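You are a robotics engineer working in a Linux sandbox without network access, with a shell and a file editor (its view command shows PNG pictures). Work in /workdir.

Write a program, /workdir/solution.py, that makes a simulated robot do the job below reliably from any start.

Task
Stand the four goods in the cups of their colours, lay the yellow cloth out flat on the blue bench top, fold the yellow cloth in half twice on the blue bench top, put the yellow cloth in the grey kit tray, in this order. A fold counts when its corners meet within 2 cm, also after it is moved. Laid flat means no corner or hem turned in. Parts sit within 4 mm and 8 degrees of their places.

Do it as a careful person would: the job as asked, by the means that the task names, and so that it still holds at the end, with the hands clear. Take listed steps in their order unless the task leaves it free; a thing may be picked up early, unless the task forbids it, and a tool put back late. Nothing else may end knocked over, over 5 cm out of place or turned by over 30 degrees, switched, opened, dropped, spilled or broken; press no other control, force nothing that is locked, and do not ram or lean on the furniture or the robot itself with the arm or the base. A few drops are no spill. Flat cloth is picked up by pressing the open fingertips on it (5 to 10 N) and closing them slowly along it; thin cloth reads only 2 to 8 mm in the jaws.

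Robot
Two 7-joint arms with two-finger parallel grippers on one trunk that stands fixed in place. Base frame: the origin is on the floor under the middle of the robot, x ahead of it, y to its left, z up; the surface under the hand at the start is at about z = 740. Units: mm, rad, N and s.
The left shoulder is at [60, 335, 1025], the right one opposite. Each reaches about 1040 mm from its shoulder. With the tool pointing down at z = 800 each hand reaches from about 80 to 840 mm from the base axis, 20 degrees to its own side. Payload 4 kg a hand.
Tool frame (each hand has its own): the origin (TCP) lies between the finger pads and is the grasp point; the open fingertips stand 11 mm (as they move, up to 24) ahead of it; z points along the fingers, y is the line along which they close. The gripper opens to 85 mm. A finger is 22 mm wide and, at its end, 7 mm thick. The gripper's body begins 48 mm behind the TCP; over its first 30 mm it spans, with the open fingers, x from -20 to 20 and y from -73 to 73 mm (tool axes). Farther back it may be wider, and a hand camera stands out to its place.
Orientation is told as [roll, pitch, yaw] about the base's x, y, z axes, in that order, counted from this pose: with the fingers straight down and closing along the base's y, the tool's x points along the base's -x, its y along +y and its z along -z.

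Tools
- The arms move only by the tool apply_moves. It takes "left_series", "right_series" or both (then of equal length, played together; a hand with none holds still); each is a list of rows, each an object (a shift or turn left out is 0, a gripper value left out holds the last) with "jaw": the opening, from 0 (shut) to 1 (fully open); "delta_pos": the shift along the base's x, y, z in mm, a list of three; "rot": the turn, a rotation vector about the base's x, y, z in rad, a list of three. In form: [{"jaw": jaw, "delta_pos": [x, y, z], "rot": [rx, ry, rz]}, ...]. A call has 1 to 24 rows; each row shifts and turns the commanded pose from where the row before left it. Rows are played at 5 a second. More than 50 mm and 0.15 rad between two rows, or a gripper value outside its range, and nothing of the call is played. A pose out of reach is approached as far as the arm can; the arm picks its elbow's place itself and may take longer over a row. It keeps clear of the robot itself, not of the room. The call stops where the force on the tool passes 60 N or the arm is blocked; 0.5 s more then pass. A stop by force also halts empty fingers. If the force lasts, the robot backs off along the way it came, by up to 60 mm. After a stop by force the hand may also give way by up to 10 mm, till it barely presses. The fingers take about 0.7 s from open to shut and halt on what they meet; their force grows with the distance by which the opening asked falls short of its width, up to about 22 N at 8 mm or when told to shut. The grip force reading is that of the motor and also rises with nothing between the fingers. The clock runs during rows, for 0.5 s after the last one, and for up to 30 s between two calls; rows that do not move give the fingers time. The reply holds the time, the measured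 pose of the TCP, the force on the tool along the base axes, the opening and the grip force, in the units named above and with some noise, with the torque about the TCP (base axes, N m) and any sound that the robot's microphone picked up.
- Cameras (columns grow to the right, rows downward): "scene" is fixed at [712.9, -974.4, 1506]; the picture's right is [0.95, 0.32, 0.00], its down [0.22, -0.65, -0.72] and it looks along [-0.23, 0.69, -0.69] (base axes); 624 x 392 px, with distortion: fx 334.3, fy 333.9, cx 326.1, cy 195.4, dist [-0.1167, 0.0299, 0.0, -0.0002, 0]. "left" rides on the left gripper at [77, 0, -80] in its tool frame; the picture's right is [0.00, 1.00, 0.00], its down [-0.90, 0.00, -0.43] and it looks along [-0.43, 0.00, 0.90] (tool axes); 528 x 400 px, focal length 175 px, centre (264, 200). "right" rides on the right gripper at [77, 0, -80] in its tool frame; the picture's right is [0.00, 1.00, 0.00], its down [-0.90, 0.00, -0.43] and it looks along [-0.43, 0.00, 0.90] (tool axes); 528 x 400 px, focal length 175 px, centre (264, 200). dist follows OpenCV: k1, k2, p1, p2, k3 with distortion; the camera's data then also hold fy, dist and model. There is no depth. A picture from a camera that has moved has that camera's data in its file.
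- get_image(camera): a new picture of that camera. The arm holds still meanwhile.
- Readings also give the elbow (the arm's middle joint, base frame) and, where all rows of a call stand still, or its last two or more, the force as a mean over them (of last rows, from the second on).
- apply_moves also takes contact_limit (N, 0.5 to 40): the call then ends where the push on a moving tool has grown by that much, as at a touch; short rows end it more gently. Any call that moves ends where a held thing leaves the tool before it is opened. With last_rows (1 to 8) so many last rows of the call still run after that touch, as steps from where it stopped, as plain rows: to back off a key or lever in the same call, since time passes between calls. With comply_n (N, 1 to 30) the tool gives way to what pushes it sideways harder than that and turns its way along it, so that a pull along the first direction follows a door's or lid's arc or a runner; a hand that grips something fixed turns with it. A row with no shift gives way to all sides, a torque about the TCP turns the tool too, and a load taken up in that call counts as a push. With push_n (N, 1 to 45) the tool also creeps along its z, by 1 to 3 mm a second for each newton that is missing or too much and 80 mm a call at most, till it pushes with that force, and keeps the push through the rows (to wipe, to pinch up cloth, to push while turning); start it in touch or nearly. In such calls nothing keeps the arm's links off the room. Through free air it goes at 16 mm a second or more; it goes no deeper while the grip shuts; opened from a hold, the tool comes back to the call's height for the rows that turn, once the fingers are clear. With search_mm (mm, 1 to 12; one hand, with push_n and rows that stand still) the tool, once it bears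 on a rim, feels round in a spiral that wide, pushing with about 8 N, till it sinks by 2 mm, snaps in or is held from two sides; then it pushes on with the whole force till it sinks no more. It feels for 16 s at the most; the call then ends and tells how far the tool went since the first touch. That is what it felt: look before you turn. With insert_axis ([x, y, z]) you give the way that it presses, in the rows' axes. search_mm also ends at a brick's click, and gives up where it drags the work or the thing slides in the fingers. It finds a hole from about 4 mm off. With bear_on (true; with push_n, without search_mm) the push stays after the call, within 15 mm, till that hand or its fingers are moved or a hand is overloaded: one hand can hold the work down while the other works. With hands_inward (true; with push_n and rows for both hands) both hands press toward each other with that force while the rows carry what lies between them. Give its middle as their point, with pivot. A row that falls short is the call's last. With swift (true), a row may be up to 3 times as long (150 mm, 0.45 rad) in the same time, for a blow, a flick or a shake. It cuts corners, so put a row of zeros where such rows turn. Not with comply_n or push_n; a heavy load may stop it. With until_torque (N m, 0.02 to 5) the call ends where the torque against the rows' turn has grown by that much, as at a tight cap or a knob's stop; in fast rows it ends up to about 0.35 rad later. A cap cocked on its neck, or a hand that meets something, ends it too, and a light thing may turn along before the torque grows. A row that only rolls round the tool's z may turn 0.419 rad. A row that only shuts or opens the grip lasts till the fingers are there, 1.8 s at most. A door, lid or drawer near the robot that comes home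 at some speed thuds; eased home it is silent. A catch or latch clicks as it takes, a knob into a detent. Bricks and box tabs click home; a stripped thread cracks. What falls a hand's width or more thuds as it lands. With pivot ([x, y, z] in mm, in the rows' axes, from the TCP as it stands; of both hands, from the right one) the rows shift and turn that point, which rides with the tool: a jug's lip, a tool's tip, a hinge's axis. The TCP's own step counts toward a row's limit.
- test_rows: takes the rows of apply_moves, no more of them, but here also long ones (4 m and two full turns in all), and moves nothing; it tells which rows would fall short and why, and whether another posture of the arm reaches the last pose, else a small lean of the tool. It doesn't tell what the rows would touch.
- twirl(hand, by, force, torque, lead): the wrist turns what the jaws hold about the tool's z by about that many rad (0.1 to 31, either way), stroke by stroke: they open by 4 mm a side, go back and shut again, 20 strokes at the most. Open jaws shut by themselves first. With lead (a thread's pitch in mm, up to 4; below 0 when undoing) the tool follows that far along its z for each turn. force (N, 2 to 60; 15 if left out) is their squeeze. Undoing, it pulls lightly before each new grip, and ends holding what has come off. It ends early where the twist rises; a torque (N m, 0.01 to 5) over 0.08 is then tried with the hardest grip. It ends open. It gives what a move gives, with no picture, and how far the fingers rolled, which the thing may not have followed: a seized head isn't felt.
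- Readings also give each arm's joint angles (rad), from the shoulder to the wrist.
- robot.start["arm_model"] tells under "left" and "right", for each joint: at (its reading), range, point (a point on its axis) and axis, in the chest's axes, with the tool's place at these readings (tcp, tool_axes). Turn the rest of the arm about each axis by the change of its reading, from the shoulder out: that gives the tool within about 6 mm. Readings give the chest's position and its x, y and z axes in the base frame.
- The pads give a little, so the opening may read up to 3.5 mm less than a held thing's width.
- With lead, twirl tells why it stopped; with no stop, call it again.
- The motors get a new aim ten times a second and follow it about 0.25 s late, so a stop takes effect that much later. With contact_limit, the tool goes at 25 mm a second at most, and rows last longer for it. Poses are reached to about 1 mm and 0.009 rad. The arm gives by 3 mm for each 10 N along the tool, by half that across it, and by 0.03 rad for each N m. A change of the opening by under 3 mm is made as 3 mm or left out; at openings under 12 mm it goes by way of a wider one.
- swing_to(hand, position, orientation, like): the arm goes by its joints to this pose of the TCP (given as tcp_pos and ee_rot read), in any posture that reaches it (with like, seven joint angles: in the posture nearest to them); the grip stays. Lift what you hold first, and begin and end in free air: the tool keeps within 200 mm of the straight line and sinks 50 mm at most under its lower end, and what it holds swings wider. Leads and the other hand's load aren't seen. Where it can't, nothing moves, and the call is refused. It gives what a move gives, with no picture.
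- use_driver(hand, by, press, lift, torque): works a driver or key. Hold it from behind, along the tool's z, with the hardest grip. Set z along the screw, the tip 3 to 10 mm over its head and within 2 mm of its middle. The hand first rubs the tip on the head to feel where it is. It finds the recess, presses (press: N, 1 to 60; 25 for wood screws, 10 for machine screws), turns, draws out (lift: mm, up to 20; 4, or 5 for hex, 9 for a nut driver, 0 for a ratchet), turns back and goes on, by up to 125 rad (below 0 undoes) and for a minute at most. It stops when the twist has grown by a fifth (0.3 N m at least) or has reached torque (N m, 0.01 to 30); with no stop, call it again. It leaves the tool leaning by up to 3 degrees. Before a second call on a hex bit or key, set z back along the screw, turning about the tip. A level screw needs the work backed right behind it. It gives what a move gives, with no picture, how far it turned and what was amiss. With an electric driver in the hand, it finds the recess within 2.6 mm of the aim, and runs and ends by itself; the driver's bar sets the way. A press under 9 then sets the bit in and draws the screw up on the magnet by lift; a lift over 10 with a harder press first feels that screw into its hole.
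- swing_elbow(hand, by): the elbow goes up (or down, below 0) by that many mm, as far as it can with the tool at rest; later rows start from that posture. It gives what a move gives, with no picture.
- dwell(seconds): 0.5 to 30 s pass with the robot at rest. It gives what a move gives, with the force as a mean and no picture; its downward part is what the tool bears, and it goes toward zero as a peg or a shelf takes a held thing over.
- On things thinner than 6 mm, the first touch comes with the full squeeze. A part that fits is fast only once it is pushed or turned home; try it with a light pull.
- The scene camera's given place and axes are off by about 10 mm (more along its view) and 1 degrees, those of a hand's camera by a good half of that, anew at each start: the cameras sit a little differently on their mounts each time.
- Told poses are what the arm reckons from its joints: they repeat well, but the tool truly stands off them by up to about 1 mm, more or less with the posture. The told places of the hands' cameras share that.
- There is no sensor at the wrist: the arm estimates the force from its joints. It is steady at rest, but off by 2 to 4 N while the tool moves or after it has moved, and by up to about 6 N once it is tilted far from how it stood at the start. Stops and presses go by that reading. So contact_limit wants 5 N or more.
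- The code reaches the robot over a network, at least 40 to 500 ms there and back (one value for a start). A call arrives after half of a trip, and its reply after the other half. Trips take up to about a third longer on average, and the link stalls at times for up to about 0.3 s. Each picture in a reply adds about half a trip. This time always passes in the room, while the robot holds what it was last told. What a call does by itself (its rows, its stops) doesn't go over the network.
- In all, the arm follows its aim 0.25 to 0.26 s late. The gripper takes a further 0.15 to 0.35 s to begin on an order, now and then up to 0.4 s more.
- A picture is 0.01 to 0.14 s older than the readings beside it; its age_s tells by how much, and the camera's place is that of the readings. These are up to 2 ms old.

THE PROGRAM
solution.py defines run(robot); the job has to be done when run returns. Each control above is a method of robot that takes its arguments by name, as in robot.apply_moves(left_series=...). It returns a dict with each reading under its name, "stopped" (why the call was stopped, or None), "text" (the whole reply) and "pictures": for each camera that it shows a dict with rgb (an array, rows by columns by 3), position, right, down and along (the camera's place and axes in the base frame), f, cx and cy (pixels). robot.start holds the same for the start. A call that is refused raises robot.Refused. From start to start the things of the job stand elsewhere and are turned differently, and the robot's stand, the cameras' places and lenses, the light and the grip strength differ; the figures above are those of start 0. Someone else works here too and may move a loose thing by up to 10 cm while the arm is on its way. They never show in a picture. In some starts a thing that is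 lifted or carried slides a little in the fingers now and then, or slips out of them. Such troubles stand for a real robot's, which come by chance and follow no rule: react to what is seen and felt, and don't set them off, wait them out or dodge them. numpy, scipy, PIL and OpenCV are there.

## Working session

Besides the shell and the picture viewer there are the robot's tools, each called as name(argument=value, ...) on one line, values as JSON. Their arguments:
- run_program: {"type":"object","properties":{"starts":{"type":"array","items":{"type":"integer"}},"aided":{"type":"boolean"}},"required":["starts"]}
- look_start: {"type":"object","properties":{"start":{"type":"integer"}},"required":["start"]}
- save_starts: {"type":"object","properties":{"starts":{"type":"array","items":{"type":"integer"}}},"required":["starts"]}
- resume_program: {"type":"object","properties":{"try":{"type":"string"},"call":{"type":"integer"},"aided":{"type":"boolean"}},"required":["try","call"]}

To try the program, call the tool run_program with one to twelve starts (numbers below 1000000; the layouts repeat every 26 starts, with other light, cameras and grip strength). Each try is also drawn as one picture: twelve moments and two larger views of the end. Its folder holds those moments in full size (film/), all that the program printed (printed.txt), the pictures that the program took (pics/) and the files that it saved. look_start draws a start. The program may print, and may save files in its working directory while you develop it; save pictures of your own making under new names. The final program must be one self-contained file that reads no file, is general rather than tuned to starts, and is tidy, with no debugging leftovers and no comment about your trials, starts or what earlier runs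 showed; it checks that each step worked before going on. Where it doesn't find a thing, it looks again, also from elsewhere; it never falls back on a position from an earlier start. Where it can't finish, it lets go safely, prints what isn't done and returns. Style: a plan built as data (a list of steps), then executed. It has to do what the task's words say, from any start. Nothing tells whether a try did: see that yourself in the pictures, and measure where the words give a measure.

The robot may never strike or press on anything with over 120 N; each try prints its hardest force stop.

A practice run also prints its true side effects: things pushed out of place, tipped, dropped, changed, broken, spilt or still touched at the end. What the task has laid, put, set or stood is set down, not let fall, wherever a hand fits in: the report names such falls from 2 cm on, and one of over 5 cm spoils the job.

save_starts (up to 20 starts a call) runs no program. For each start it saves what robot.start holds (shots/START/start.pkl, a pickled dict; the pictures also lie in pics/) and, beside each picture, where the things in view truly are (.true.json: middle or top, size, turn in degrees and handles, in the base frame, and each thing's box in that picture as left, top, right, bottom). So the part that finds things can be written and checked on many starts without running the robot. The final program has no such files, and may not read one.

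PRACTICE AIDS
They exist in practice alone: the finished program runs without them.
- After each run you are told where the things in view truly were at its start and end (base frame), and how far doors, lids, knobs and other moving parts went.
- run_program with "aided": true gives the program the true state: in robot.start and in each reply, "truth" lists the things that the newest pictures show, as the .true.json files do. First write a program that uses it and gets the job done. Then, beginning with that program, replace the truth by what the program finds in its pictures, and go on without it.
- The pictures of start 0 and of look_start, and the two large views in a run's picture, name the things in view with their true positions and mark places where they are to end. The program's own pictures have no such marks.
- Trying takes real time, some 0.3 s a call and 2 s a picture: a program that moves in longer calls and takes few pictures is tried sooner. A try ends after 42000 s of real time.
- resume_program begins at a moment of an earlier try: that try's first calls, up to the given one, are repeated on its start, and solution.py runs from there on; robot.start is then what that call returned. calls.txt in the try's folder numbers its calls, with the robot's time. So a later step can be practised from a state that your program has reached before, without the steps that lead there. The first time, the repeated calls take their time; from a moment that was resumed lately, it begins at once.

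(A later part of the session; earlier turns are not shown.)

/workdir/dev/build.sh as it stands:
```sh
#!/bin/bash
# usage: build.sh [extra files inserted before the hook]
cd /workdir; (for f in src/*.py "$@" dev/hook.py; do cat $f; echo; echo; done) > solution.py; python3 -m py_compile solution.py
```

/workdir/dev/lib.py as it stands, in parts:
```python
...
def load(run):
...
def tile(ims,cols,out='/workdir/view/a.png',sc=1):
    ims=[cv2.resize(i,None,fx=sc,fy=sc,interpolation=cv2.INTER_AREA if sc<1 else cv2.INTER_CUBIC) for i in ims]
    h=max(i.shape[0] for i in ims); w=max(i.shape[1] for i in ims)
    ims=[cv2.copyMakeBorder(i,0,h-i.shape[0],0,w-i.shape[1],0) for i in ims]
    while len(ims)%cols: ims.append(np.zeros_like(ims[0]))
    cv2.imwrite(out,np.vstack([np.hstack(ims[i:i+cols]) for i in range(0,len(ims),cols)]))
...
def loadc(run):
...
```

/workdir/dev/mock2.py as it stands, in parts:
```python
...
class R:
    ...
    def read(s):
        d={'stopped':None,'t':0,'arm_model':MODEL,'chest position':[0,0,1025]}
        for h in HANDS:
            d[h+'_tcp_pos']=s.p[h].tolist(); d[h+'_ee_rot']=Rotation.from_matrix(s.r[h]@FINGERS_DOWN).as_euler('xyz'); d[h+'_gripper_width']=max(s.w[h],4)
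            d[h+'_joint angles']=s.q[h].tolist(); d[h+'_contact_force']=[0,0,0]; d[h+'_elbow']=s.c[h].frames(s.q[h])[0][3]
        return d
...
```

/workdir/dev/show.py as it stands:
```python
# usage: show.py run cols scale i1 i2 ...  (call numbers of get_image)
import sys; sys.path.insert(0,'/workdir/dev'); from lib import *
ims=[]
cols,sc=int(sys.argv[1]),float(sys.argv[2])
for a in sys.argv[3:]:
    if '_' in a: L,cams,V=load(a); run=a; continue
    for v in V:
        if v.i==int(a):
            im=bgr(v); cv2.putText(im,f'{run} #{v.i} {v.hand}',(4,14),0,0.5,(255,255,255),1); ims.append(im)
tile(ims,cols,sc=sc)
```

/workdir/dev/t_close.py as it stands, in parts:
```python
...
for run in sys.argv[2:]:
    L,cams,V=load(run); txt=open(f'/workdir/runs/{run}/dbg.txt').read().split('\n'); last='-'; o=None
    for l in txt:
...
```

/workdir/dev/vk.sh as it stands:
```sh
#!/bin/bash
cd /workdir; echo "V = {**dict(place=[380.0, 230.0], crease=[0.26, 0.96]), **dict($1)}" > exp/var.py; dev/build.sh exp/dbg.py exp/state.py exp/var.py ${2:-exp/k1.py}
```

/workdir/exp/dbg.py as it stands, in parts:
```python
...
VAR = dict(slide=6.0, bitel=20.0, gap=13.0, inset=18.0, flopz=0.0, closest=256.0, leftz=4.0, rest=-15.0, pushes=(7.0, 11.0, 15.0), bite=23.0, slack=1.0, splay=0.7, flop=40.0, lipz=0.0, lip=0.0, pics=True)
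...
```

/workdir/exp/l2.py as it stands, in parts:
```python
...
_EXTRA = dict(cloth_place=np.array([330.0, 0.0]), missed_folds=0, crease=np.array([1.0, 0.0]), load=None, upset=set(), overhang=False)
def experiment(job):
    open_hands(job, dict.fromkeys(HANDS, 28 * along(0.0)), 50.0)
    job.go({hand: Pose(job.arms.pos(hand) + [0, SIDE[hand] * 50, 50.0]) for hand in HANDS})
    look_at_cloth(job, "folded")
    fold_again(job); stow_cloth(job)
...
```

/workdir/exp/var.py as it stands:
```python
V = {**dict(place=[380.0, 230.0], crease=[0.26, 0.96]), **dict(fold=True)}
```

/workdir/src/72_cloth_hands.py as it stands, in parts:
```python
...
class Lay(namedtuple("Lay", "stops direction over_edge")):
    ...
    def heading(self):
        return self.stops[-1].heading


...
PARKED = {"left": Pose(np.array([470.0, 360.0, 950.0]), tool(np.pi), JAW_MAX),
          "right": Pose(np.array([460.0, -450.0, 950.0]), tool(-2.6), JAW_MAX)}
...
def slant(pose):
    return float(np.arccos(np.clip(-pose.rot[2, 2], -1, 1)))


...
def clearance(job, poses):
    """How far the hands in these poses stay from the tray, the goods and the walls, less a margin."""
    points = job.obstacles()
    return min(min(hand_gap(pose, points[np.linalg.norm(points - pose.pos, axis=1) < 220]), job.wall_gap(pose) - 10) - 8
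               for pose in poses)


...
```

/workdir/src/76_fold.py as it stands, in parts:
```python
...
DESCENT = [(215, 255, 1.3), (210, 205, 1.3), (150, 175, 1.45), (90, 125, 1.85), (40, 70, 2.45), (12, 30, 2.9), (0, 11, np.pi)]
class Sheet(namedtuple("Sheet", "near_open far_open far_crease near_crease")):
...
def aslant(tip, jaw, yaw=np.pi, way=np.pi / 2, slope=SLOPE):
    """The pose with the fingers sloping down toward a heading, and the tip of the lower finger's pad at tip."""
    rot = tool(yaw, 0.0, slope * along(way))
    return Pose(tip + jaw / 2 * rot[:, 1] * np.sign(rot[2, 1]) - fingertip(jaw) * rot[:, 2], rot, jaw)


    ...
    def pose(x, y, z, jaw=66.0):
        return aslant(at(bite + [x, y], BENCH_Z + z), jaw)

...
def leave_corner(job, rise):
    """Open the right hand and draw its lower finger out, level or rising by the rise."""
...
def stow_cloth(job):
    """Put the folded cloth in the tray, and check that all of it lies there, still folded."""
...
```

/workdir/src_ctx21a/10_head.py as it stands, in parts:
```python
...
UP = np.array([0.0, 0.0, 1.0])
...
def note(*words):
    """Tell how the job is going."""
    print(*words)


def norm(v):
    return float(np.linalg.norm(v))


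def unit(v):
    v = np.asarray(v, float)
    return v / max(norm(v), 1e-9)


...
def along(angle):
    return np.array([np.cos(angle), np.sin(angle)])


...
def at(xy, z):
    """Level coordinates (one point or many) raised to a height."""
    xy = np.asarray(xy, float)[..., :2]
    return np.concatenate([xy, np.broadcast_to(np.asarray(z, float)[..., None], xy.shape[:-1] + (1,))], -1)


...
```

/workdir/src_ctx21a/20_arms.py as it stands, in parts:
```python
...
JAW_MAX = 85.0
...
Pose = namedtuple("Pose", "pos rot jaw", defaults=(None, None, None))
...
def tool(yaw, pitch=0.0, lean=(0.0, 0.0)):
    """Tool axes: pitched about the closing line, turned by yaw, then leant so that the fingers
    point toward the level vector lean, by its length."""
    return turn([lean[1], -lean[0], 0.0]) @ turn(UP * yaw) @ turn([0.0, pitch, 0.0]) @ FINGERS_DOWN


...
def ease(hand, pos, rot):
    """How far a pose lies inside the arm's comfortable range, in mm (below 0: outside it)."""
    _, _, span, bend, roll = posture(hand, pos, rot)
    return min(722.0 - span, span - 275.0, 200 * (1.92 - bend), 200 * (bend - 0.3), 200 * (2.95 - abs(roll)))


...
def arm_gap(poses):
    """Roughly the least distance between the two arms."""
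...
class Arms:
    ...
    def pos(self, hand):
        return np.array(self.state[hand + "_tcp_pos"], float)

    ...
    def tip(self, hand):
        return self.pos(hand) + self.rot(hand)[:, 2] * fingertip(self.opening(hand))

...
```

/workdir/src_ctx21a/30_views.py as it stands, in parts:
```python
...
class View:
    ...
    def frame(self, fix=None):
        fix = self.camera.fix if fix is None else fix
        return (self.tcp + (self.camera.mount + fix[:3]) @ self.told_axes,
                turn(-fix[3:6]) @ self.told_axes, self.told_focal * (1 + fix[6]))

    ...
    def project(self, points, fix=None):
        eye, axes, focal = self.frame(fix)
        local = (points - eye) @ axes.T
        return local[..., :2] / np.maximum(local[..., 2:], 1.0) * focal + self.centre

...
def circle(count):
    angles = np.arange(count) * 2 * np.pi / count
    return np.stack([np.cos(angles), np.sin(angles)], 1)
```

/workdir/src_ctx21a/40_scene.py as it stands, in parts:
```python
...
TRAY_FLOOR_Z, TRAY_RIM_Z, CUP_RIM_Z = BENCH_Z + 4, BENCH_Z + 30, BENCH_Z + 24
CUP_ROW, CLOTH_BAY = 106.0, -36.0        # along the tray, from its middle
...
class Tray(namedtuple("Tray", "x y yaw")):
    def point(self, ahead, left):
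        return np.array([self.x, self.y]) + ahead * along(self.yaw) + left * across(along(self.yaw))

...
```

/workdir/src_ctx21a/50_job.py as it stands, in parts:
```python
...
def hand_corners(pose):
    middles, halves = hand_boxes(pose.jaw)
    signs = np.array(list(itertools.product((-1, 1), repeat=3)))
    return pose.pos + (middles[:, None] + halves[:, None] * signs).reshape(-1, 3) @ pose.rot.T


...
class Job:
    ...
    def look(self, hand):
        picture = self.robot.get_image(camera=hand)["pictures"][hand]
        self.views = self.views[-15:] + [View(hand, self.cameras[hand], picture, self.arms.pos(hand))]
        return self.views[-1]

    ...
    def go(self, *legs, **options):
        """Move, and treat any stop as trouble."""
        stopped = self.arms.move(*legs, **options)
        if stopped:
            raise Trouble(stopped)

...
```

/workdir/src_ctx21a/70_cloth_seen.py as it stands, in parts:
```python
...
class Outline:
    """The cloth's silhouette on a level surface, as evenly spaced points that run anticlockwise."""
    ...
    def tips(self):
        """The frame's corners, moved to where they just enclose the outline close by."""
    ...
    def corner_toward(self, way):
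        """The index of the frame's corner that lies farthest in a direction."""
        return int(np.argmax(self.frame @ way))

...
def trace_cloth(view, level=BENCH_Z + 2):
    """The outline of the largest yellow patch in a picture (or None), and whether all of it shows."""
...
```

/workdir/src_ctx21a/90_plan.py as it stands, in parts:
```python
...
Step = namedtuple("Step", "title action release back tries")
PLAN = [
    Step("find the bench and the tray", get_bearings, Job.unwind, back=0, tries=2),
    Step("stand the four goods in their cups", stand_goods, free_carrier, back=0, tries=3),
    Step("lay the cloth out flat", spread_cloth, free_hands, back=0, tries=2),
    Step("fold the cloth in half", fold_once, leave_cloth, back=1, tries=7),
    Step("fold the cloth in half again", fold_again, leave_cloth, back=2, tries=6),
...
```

View /workdir/view/a.png

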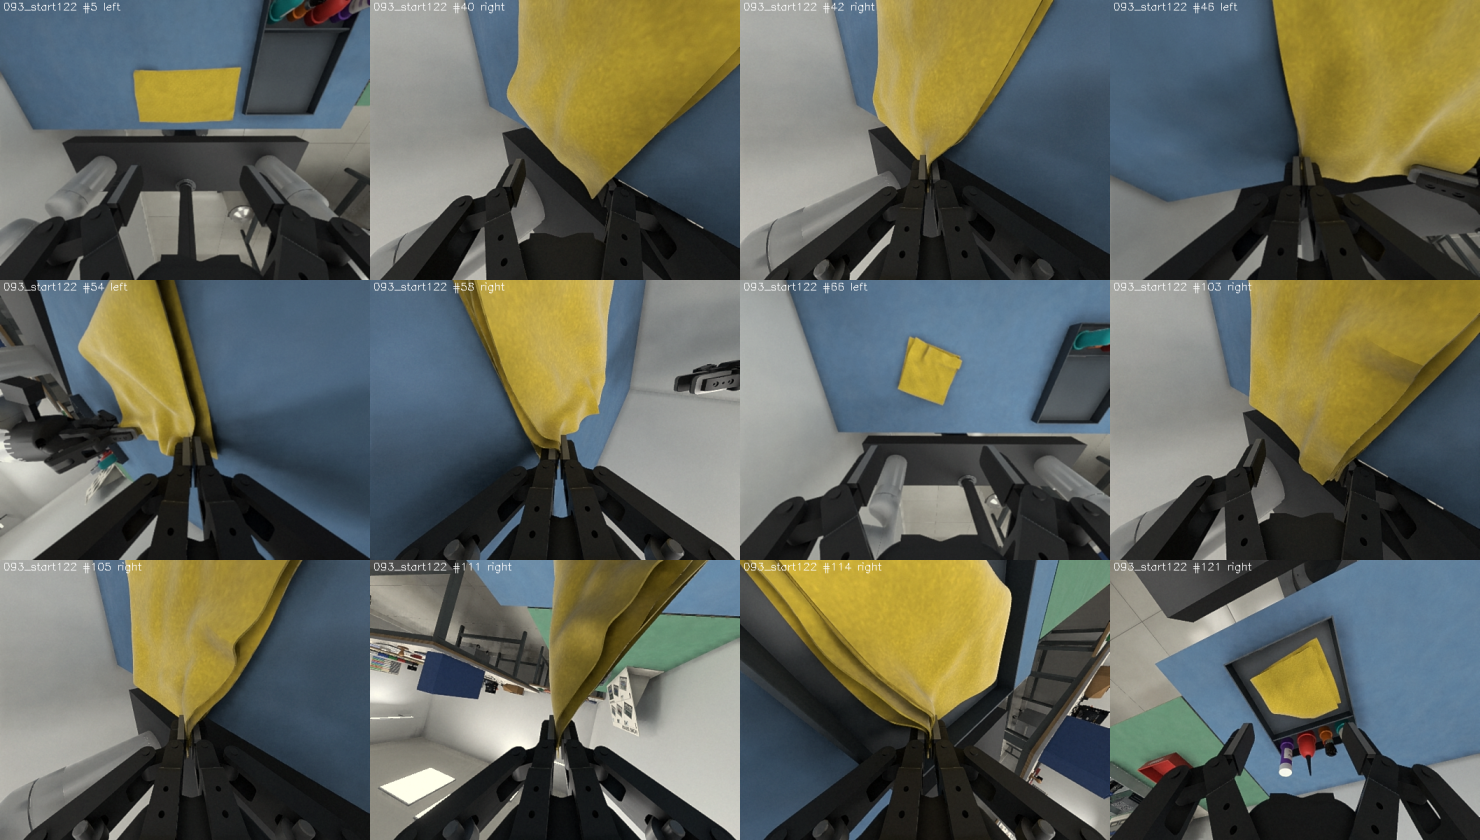

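```bash
cd /workdir && cat dev/t_ov.py | head -30; python3 dev/t_ov.py 2 093_start122 66 88 121; ls runs/093_start122/film | tail -4
```

```text
# usage: t_ov.py cols RUN call... : rectified top view round the cloth, with frame, tips and true corners
import sys; sys.path.insert(0,'/workdir/dev'); from lib import *
ims=[]
for a in sys.argv[2:]:
    if '_' in a: L,cams,V,bench,tray=loadc(a); run=a; continue
    for v in V:
        if v.i==int(a):
            o,_=trace_cloth(v); c=o.middle; R=130 if o.spread<0.37 else 200; S=440/(2*R)
            g=np.stack(np.meshgrid(np.arange(440),np.arange(440)),-1)
            xy=np.stack([c[0]+R-g[...,1]/S,c[1]+R-g[...,0]/S],-1)
            p=v.project(at(xy.reshape(-1,2),742.)).reshape(440,440,2).astype('float32')
            im=cv2.remap(bgr(v),p[...,0],p[...,1],cv2.INTER_CUBIC)
            P=lambda q:(int((c[1]+R-q[1])*S),int((c[0]+R-q[0])*S))
            cv2.line(im,P([bench.near,-999]),P([bench.near,999]),(255,255,0),1)
            for q in o.tips: cv2.drawMarker(im,P(q),(255,0,255),0,8)
            for q in thing(v.truth or v.state.get('truth'),'cloth','own_corners')['own_corners']: cv2.circle(im,P(q),2,(0,0,255),-1)
            cv2.putText(im,f'{run} #{v.i}',(4,14),0,0.5,(255,255,255),1); ims.append(im)
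tile(ims,int(sys.argv[1]))
08_767s.png
09_810s.png
10_810s.png
11_817s.png
```

View /workdir/view/a.png

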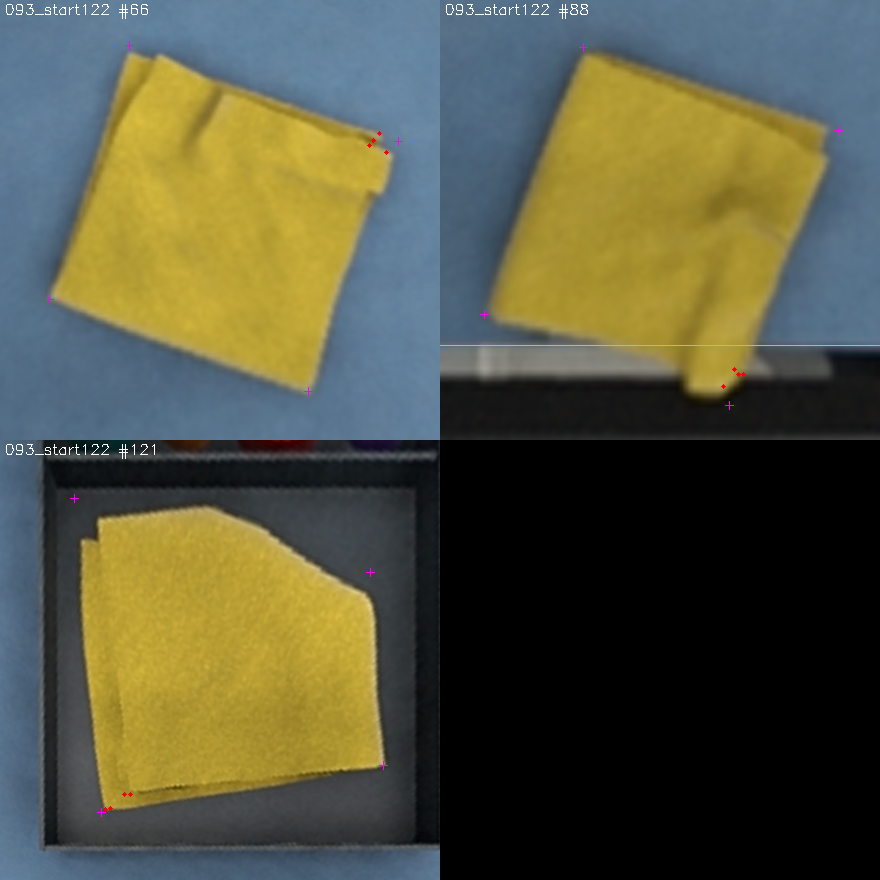

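```bash
cd /workdir && grep -nE "^(10[5-9]|11[0-9]) " runs/093_start122/dbg.txt | cut -c1-150; ls runs/093_start122/film; python3 dev/show.py 3 1.0 093_start122 111 112 114
```

```text
138:105 get_image {'camera': 'right'}
139:106 t777.0 mv6  l[470, 361, 950] w85.1 F[1, -1, 1] e367 
140:107 t780.3 mv11  r[292, 239, 944] w4.0 F[-1, 2, 1] e-212 
141:108 t782.0 swing_elbow {'hand': 'right', 'by': 200.0} r[291, 240, 943] w4.0 F[1, 2, 1] e-178  right hand out of reach, approached as far as the ar
142:109 t786.7 mv17  r[403, -77, 1006] w4.0 F[-1, -1, -1] e-244 
143:110 t790.7 mv16  r[481, -382, 1007] w4.0 F[-1, 0, -2] e-249 
145:111 get_image {'camera': 'right'}
146:112 get_image {'camera': 'left'}
147:113 t796.6 mv21  r[325, -238, 775] w4.0 F[-1, 0, -1] e-125 
149:114 get_image {'camera': 'right'}
150:115 t798.7 mv4  r[323, -243, 778] w18.2 F[-2, 0, -2] e-128 
151:116 t800.3 mv4  r[330, -226, 807] w18.2 F[-2, 0, -2] e-135 
152:117 t801.5 mv2  r[336, -210, 869] w18.2 F[-1, 0, -3] e-160 
153:118 t802.5 mv1  r[335, -210, 905] w18.2 F[-1, 1, -2] e-176 
154:119 t806.2 mv14  r[481, -381, 1010] w18.2 F[1, 2, -2] e-241 
00_555s.png
01_586s.png
02_586s.png
03_618s.png
04_655s.png
05_691s.png
06_691s.png
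07_728s.png
08_767s.png
09_810s.png
10_810s.png
11_817s.png
```

View /workdir/view/a.png

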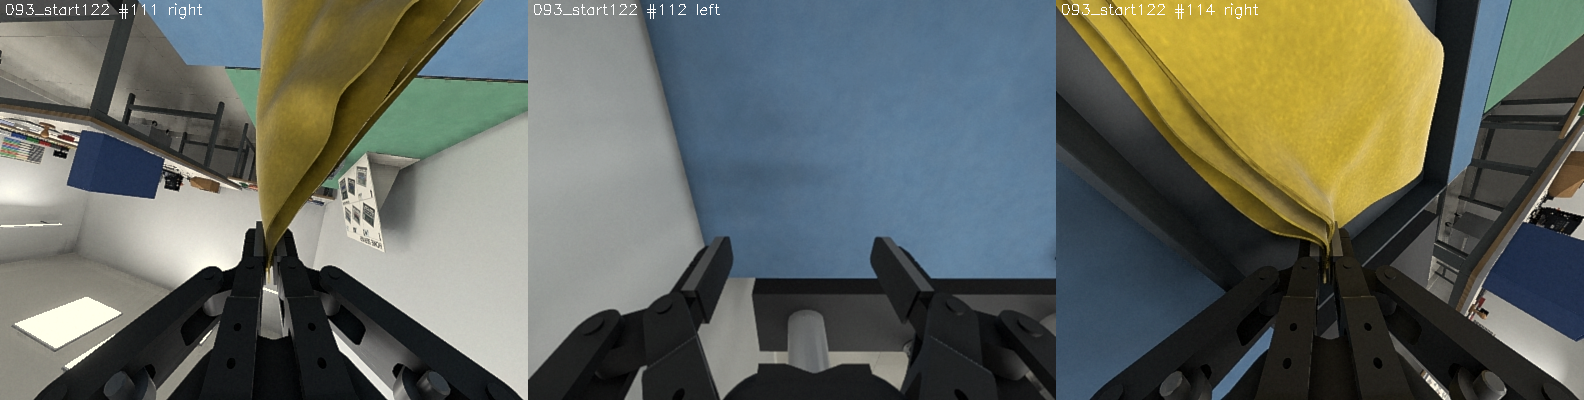

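```bash
cd /workdir && grep -nE " (77[0-9]|78[0-9]|79[0-9])\.[0-9] s" runs/093_start122/calls.txt | cut -c1-60 | tr '\n' ';'; grep -n -A14 "^def viewpoint" src/*.py | cut -c1-170; grep -n -A6 "^def facing" src/*.py | cut -c1-170; grep -n "CLOTH_BAY\|TRAY_HALF\|CUP_ROW" src/40_scene.py | head -5
```

```text
373:373 770.5 s apply_moves;374:374 770.8 s get_image;375:375 771.3 s get_image;376:376 774.4 s apply_moves;377:377 774.7 s get_image;378:378 777.0 s apply_moves;379:379 780.3 s apply_moves;380:380 782.0 s swing_elbow;381:381 786.7 s apply_moves;382:382 790.7 s apply_moves;383:383 791.0 s get_image;384:384 791.5 s get_image;385:385 796.6 s apply_moves;386:386 796.9 s get_image;387:387 798.7 s apply_moves;src/50_job.py:139:def viewpoint(hand, xy, z, yaw, pitch=0.0):
src/50_job.py-140-    """A pose from which the hand's camera has xy well in view, drawn in until the arm reaches it."""
src/50_job.py-141-    rot = tool(yaw, pitch)
src/50_job.py-142-    pos = at(xy, z) + at(along(yaw), 0.0) * (77 - (z + 80 - BENCH_Z) * np.tan(0.36 - pitch))
src/50_job.py-143-    for _ in range(60):
src/50_job.py-144-        if ease(hand, pos, rot) > 0:
src/50_job.py-145-            break
src/50_job.py-146-        outward = unit(at(pos - SHOULDER[hand], 0.0))
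src/50_job.py-147-        pos = pos + 10 * outward * (1 if norm((pos - SHOULDER[hand])[:2]) < 450 else -1)
src/50_job.py-148-    return Pose(pos, rot, JAW_MAX)
src/50_job.py-149-
src/50_job.py-150-
src/50_job.py-151-def facing(hand, xy, twist):
src/50_job.py-152-    """The yaw that points away from the hand's shoulder toward xy, twisted the way that its wrist turns."""
src/50_job.py-153-    return heading(xy - SHOULDER[hand][:2]) + SIDE[hand] * twist
src/50_job.py:151:def facing(hand, xy, twist):
src/50_job.py-152-    """The yaw that points away from the hand's shoulder toward xy, twisted the way that its wrist turns."""
src/50_job.py-153-    return heading(xy - SHOULDER[hand][:2]) + SIDE[hand] * twist
src/50_job.py-154-
src/50_job.py-155-
src/50_job.py-156-def bench_tour(job, height=1020.0):
src/50_job.py-157-    """Pictures from above that together cover the bench."""
3:TRAY_HALF = np.array([143.0, 108.0])     # along and across the tray
5:CUP_ROW, CLOTH_BAY = 106.0, -36.0        # along the tray, from its middle
19:        over = np.abs(self.local(points)) - TRAY_HALF
23:        return self.point(CUP_ROW, CUPS[colour][0])
59:                middle = a - step * CUPS[first][0] - CUP_ROW * ahead
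```

```bash
cd /workdir && cat > exp/s3.py <<'E'
VAR.update(V)
_EXTRA = dict(cloth_place=np.array([379.0, -295.0]), missed_folds=0, crease=np.array([1.0, 0.0]), load=None, upset=set(), overhang=False)
def aim(cam, target, best=None):
    opts = []
    for flip in (0, 1):
        d = unit(target - cam); yaw = heading(d) + flip * np.pi
        for pitch in np.arange(-1.5, 1.5, 0.02):
            rot = tool(yaw, pitch); look = rot @ np.array([-0.43, 0, 0.9])
            if look @ d > 0.9995:
                p = Pose(cam - rot @ np.array([77.0, 0, -80]), rot, JAW_MAX); opts.append((ease('left', p.pos, p.rot), p))
    return max(opts, key=lambda o: o[0])
def experiment(job):
    a = job.arms; rot = a.rot('right'); way, slope = heading(rot[:, 2]), slant(job.pose('right')); yaw = -np.pi / 4
    end = a.tip('right')[:2] - 215 * along(yaw) - V.get('ahead', 0) * along(yaw)
    note('way', way, slope, end)
    if V.get('watch'):
        e, p = aim(np.array([560.0, -90.0, 900.0]), np.array([390.0, -310.0, 850.0])); note('watch', e, clearance(job, [p]))
        job.go({'left': p._replace(pos=p.pos + 60 * UP)}, {'left': p}, {})
    legs = [{'right': aslant(at(end + back * along(yaw), TRAY_FLOOR_Z + h), 0.0, way + np.pi / 2 - roll, way, np.interp(h, (30, 205), (0.6, slope))), 'step': 25} for back, h, roll in V.get('way', DESCENT)]
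    if V.get('watch'):
        for leg in legs:
            job.go(leg); job.look('left'); note('res step call', len(_LOG) - 1)
        job.go({'left': PARKED['left']})
    else: job.go(*legs, {})
    leave_corner(job, 28.0)
    job.go({"right": legs[0]["right"]._replace(jaw=None)})
    job.cloth = Outline(job.tray.point(CLOTH_BAY, 0) + 50 * circle(16))
    stow_cloth(job)
PLAN[:] = [Step('exp', experiment, free_hands, 0, 1)]
E
dev/vk.sh "watch=True" exp/s3.py && python3 - <<'E'
import sys; sys.path.insert(0,'/workdir/dev'); from lib import *
V={}; src=open('/workdir/exp/s3.py').read(); exec(src[src.index('def aim'):src.index('def experiment')])
e,p=aim(np.array([560.0, -90.0, 900.0]), np.array([390.0, -310.0, 850.0])); print(e,p.pos,hand_corners(p)[:,2].min(), slant(p))
for back,h,roll in DESCENT:
    r=aslant(at(np.array([321,-251.])+back*along(-np.pi/4),744+h),0.0,-1.98+np.pi/2-roll,-1.98,np.interp(h,(30,205),(0.6,1.1))); print(round(arm_gap({'left':p,'right':r})),end=' ')
E
```

```text
Traceback (most recent call last):
  File "<stdin>", line 3, in <module>
  File "<string>", line 9, in aim
ValueError: max() iterable argument is empty
```

```bash
cd /workdir && sed -i 's/look = rot @ np.array(\[-0.43, 0, 0.9\])/look = rot @ unit([-0.43, 0, 0.9])/' exp/s3.py && dev/vk.sh "watch=True" exp/s3.py && python3 - <<'E'
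import sys; sys.path.insert(0,'/workdir/dev'); from lib import *
V={}; src=open('/workdir/exp/s3.py').read(); exec(src[src.index('def aim'):src.index('def experiment')])
for cam in ([560,-90,900],[560,-90,960],[600,-60,980],[520,-60,940]):
  e,p=aim(np.array(cam,float), np.array([390.0, -310.0, 850.0])); print(cam,round(e),p.pos.round(),round(hand_corners(p)[:,2].min()), round(slant(p),2),end=' : ')
  for back,h,roll in DESCENT:
    r=aslant(at(np.array([321,-251.])+back*along(-np.pi/4),744+h),0.0,-1.98+np.pi/2-roll,-1.98,np.interp(h,(30,205),(0.6,1.1))); print(round(arm_gap({'left':p,'right':r})),end=' ')
  print()
E
```

```text
[560, -90, 900] 54 [ 493. -177.  913.] 864 0.92 : 3 -32 -47 -45 -23 5 18 
[560, -90, 960] 45 [ 492. -178.  955.] 926 0.76 : -54 -78 -95 -61 -23 -1 8 
[600, -60, 980] 17 [ 529. -145.  971.] 946 0.72 : -42 -71 -72 -39 1 26 33 
[520, -60, 940] 118 [ 469. -158.  944.] 905 0.84 : 5 -21 -65 -73 -48 -30 -25 
```

```bash
cd /workdir && python3 - <<'E'
import sys; sys.path.insert(0,'/workdir/dev'); from lib import *
V={}; src=open('/workdir/exp/s3.py').read(); exec(src[src.index('def aim'):src.index('def experiment')])
for cam in ([600,-40,880],[560,-20,860],[520,-20,850],[620,-20,900],[580,20,880]):
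  e,p=aim(np.array(cam,float), np.array([390.0, -310.0, 840.0])); print(cam,round(e),p.pos.round(),round(hand_corners(p)[:,2].min()), round(slant(p),2),end=' : ')
  for back,h,roll in DESCENT:
    r=aslant(at(np.array([321,-251.])+back*along(-np.pi/4),744+h),0.0,-1.98+np.pi/2-roll,-1.98,np.interp(h,(30,205),(0.6,1.1))); print(round(arm_gap({'left':p,'right':r})),end=' ')
  print()
E
```

```text
[600, -40, 880] 39 [ 533. -126.  899.] 844 0.98 : 65 25 18 17 34 59 58 
[560, -20, 860] 102 [ 505. -113.  886.] 824 1.04 : 89 57 28 11 22 43 38 
[520, -20, 850] 133 [ 476. -118.  880.] 814 1.08 : 95 67 25 -2 4 21 15 
[620, -20, 900] 26 [ 552. -106.  915.] 864 0.94 : 62 22 17 27 51 72 73 
[580, 20, 880] 97 [526. -74. 902.] 844 1.0 : 105 62 42 35 47 62 59 
```

```bash
cd /workdir && sed -i 's/aim(np.array(\[560.0, -90.0, 900.0\]), np.array(\[390.0, -310.0, 850.0\]))/aim(np.array([560.0, 10.0, 875.0]), np.array([390.0, -310.0, 840.0]))/' exp/s3.py && dev/vk.sh "watch=True" exp/s3.py
```

```text
(no output)
```

resume_program(try="093_start122", call=382, aided=true)

```text
start 122: the program ran to its end; ended at 831 s after 26 calls; force stops 0; side effects: none; picture: runs/094_start122/film.png
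truly, at the start (base frame, mm): teal spray bottle middle [466.0, 0.0, 794.0], turned 38.0 degrees; orange keyboard brush middle [671.0, -139.0, 779.0], turned 75.0 degrees; red air blower middle [301.0, -126.0, 796.0], turned 85.0 degrees; purple swab tube middle [510.0, -88.0, 786.0], turned -134.0 degrees; yellow cloth middle [399.0, 237.0, 761.0], its own corners [[362.0, 213.0, 741.0], [437.0, 145.0, 741.0], [374.0, 153.0, 741.0], [444.0, 344.0, 743.0]], 22% lying open; blue bench top top [505.0, -5.0, 740.0], turned -90.0 degrees; grey kit tray top [379.0, -295.0, 744.0], turned -90.0 degrees; grey kit tray middle [415.0, -295.0, 755.0], turned -90.0 degrees
truly, at the end (base frame, mm): teal spray bottle middle [521.0, -217.0, 798.0], turned 13.0 degrees; orange keyboard brush middle [521.0, -266.0, 783.0], turned 65.0 degrees; red air blower middle [521.0, -320.0, 800.0], turned 59.0 degrees; purple swab tube middle [522.0, -376.0, 790.0], turned 168.0 degrees; yellow cloth middle [378.0, -291.0, 753.0], its own corners [[306.0, -236.0, 757.0], [296.0, -222.0, 745.0], [295.0, -220.0, 751.0], [305.0, -230.0, 749.0]], 24% lying open; blue bench top top [505.0, -5.0, 740.0], turned -90.0 degrees; grey kit tray top [379.0, -295.0, 744.0], turned -90.0 degrees; grey kit tray middle [415.0, -295.0, 755.0], turned -90.0 degrees; red scrap tray middle [485.0, -770.0, 754.0], turned -90.0 degrees
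```

```bash
cd /workdir; d=runs/094_start122; grep -E "^##|size" $d/dbg.txt | grep -v "step call" | cut -c1-170; cat > dev/t_step.py <<'E'
# usage: t_step.py RUN : crops of the 'res step' pictures
import sys,re; sys.path.insert(0,'/workdir/dev'); from lib import *
run=sys.argv[1]; L,cams,V=load(run); n=[int(x) for x in re.findall(r'res step call (\d+)',open(f'/workdir/runs/{run}/dbg.txt').read())]
ims=[]
for v in V:
    if v.i in n:
        im=bgr(v)[110:290,174:354]
        if v.project(np.array([[390,-310,900.],[390,-310,750.]]))[:,1].argmin()==1: im=im[::-1,::-1].copy()
        im=cv2.resize(im,None,fx=2.1,fy=2.1,interpolation=cv2.INTER_CUBIC); cv2.putText(im,f'#{v.i}',(4,14),0,0.5,(255,255,255),1); ims.append(im)
tile(ims,4)
E
python3 dev/t_step.py 094_start122
```

```text
## state of 079_start122 [0]
## way -1.91 1.10 [ 321.63 -251.11]
## watch 113.88 85.29
## res down call 17 rel [[-10, 15, 19], [-8, 18, 19], [-8, 16, 19], [-14, 22, 23]] jaws 4.00 85.10 tip [ 322. -251.  755.] F [-1.  1. -1.]
## stowed call 24 [[306, -236, 757], [296, -222, 745], [295, -220, 751], [305, -230, 749]] [21, 6, 14, 10, 20, 13] open 0.24 top 775.00 err 21/19
    size? 0.25 [-12.07   2.62   8.72  14.08] [ 5.42  3.19 29.73 13.52] 22.18
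## Could not exp: the folds are uneven.
## Not done: exp.
```

View /workdir/view/a.png

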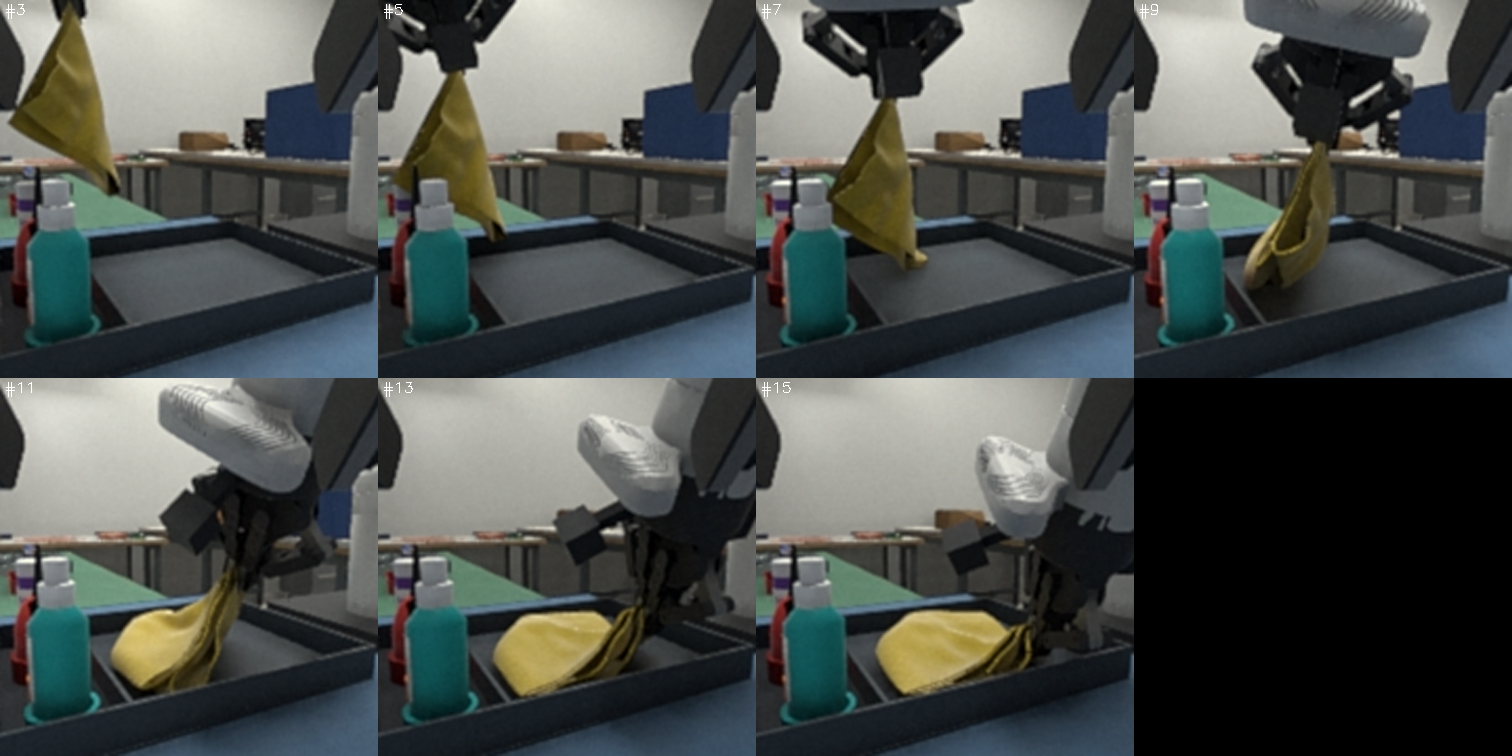

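```bash
cd /workdir; dev/vk.sh "watch=True, way=[(255,255,1.3),(255,202,1.3),(210,193,1.3),(165,185,1.4),(110,163,1.6),(55,118,2.1),(20,65,2.6),(-8,11,3.14)]" exp/s3.py
```

```text
(no output)
```

resume_program(try="093_start122", call=382, aided=true)

```text
start 122: the program ran to its end; ended at 834 s after 28 calls; force stops 0; side effects: none; picture: runs/095_start122/film.png
truly, at the start (base frame, mm): teal spray bottle middle [466.0, 0.0, 794.0], turned 38.0 degrees; orange keyboard brush middle [671.0, -139.0, 779.0], turned 75.0 degrees; red air blower middle [301.0, -126.0, 796.0], turned 85.0 degrees; purple swab tube middle [510.0, -88.0, 786.0], turned -134.0 degrees; yellow cloth middle [399.0, 237.0, 761.0], its own corners [[362.0, 213.0, 741.0], [437.0, 145.0, 741.0], [374.0, 153.0, 741.0], [444.0, 344.0, 743.0]], 22% lying open; blue bench top top [505.0, -5.0, 740.0], turned -90.0 degrees; grey kit tray top [379.0, -295.0, 744.0], turned -90.0 degrees; grey kit tray middle [415.0, -295.0, 755.0], turned -90.0 degrees
truly, at the end (base frame, mm): teal spray bottle middle [521.0, -217.0, 798.0], turned 13.0 degrees; orange keyboard brush middle [521.0, -266.0, 783.0], turned 65.0 degrees; red air blower middle [521.0, -320.0, 800.0], turned 59.0 degrees; purple swab tube middle [522.0, -376.0, 790.0], turned 168.0 degrees; yellow cloth middle [352.0, -270.0, 751.0], its own corners [[284.0, -211.0, 773.0], [277.0, -205.0, 745.0], [276.0, -200.0, 770.0], [283.0, -208.0, 764.0]], 26% lying open; blue bench top top [505.0, -5.0, 740.0], turned -90.0 degrees; grey kit tray top [379.0, -295.0, 744.0], turned -90.0 degrees; grey kit tray middle [415.0, -295.0, 755.0], turned -90.0 degrees; red scrap tray middle [485.0, -770.0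, 754.0], turned -90.0 degrees
```

```bash
cd /workdir; d=runs/095_start122; grep -E "^##|size" $d/dbg.txt | grep -vE "step call|state|way|watch" | cut -c1-170; python3 dev/t_step.py 095_start122
```

```text
## res down call 19 rel [[-10, 15, 19], [-9, 16, 19], [-8, 19, 20], [-15, 22, 23]] jaws 4.00 85.10 tip [ 316. -246.  755.] F [-0. -2.  0.]
## stowed call 26 [[284, -211, 773], [277, -205, 745], [276, -200, 770], [283, -208, 764]] [29, 26, 12, 10, 14, 20] open 0.26 top 773.00 err 29/14
## Could not exp: the cloth is not all in the tray.
## Not done: exp.
```

View /workdir/view/a.png

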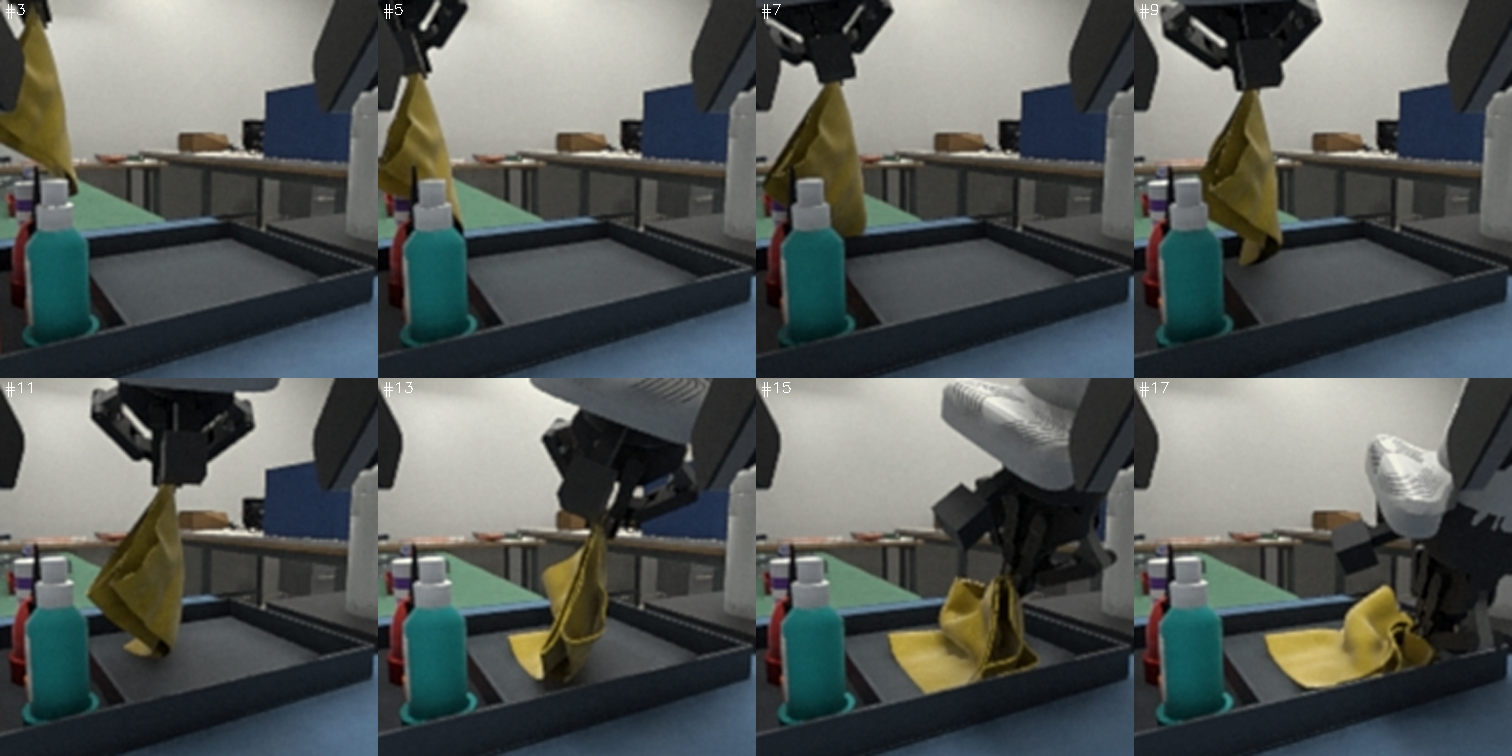

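```bash
cd /workdir && python3 - <<'E'
import sys; sys.path.insert(0,'/workdir/dev'); from lib import *
L,cams,V,b,t=loadc('093_start122')
for v in V:
    if 97<v.i<104 and v.hand=='left':
        o,_=trace_cloth(v); k=o.corner_toward(np.array([1,.4])); print(v.i,o.tips[k],o.frame[k],norm(o.tips[k]-[201,218]), o.points[np.argmax(o.points@unit([1,.4]))])
E
dev/vk.sh "watch=True, way=[(262,255,1.3),(262,190,1.3),(220,186,1.3),(180,180,1.35),(148,150,1.5),(95,106,1.9),(42,60,2.5),(0,11,3.14)]" exp/s3.py
```

```text
102 [372.03 299.64] [372.06 299.58] 189.5143790076854 [367.83 298.32]
```

resume_program(try="093_start122", call=382, aided=true)

```text
start 122: the program ran to its end; ended at 827 s after 26 calls; force stops 0; side effects: none; picture: runs/096_start122/film.png
truly, at the start (base frame, mm): teal spray bottle middle [466.0, 0.0, 794.0], turned 38.0 degrees; orange keyboard brush middle [671.0, -139.0, 779.0], turned 75.0 degrees; red air blower middle [301.0, -126.0, 796.0], turned 85.0 degrees; purple swab tube middle [510.0, -88.0, 786.0], turned -134.0 degrees; yellow cloth middle [399.0, 237.0, 761.0], its own corners [[362.0, 213.0, 741.0], [437.0, 145.0, 741.0], [374.0, 153.0, 741.0], [444.0, 344.0, 743.0]], 22% lying open; blue bench top top [505.0, -5.0, 740.0], turned -90.0 degrees; grey kit tray top [379.0, -295.0, 744.0], turned -90.0 degrees; grey kit tray middle [415.0, -295.0, 755.0], turned -90.0 degrees
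truly, at the end (base frame, mm): teal spray bottle middle [521.0, -217.0, 798.0], turned 13.0 degrees; orange keyboard brush middle [521.0, -266.0, 783.0], turned 65.0 degrees; red air blower middle [521.0, -320.0, 800.0], turned 59.0 degrees; purple swab tube middle [522.0, -376.0, 790.0], turned 168.0 degrees; yellow cloth middle [375.0, -297.0, 750.0], its own corners [[307.0, -230.0, 764.0], [310.0, -221.0, 747.0], [299.0, -218.0, 751.0], [309.0, -227.0, 754.0]], 27% lying open; blue bench top top [505.0, -5.0, 740.0], turned -90.0 degrees; grey kit tray top [379.0, -295.0, 744.0], turned -90.0 degrees; grey kit tray middle [415.0, -295.0, 755.0], turned -90.0 degrees
```

```bash
cd /workdir; d=runs/096_start122; grep -E "^##|size" $d/dbg.txt | grep -vE "step call|state|way|watch" | cut -c1-170; python3 dev/t_step.py 096_start122
```

```text
## res down call 19 rel [[-10, 16, 18], [-8, 19, 19], [-9, 17, 19], [-15, 23, 23]] jaws 4.00 85.10 tip [ 322. -252.  755.] F [ 1. -2. -1.]
## stowed call 26 [[307, -230, 764], [310, -221, 747], [299, -218, 751], [309, -227, 754]] [19, 12, 14, 11, 19, 9] open 0.27 top 767.00 err 19/14
    size? 0.26 [4.68 5.19 6.86 9.7 ] [ 2.14  4.15  0.65 16.57] 13.16
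## Done: exp.
```

View /workdir/view/a.png

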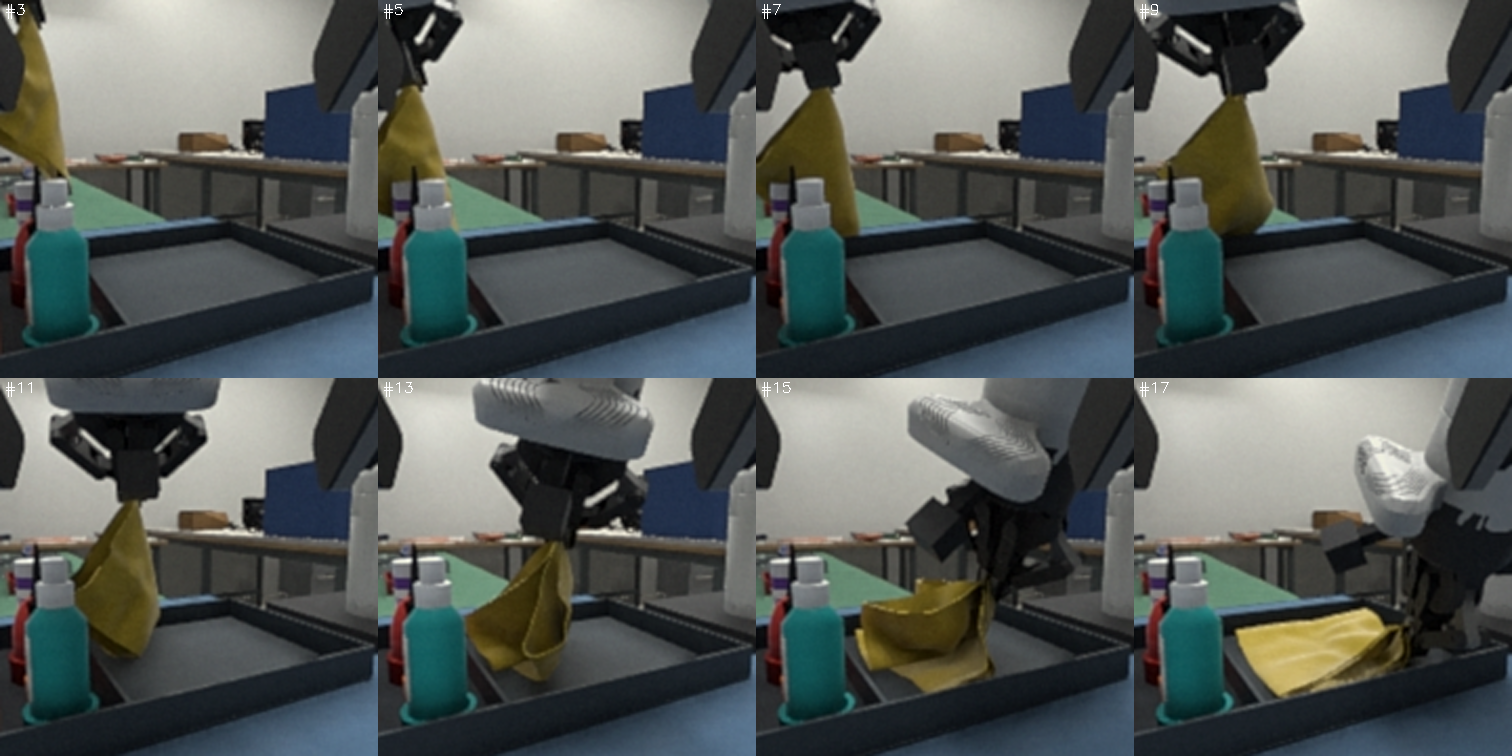

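```bash
cd /workdir && python3 - <<'E'
import sys; sys.path.insert(0,'/workdir/dev'); from lib import *
L,cams,V=load('096_start122'); v=[v for v in V if v.i==26][0]
im=bgr(v); m=v.project(np.array([[379,-295,748.]]))[0].astype(int)
a=cv2.resize(im[m[1]-100:m[1]+100,m[0]-100:m[0]+100],None,fx=3,fy=3,interpolation=cv2.INTER_CUBIC)
tile([a],1)
E
```

```text
(no output)
```

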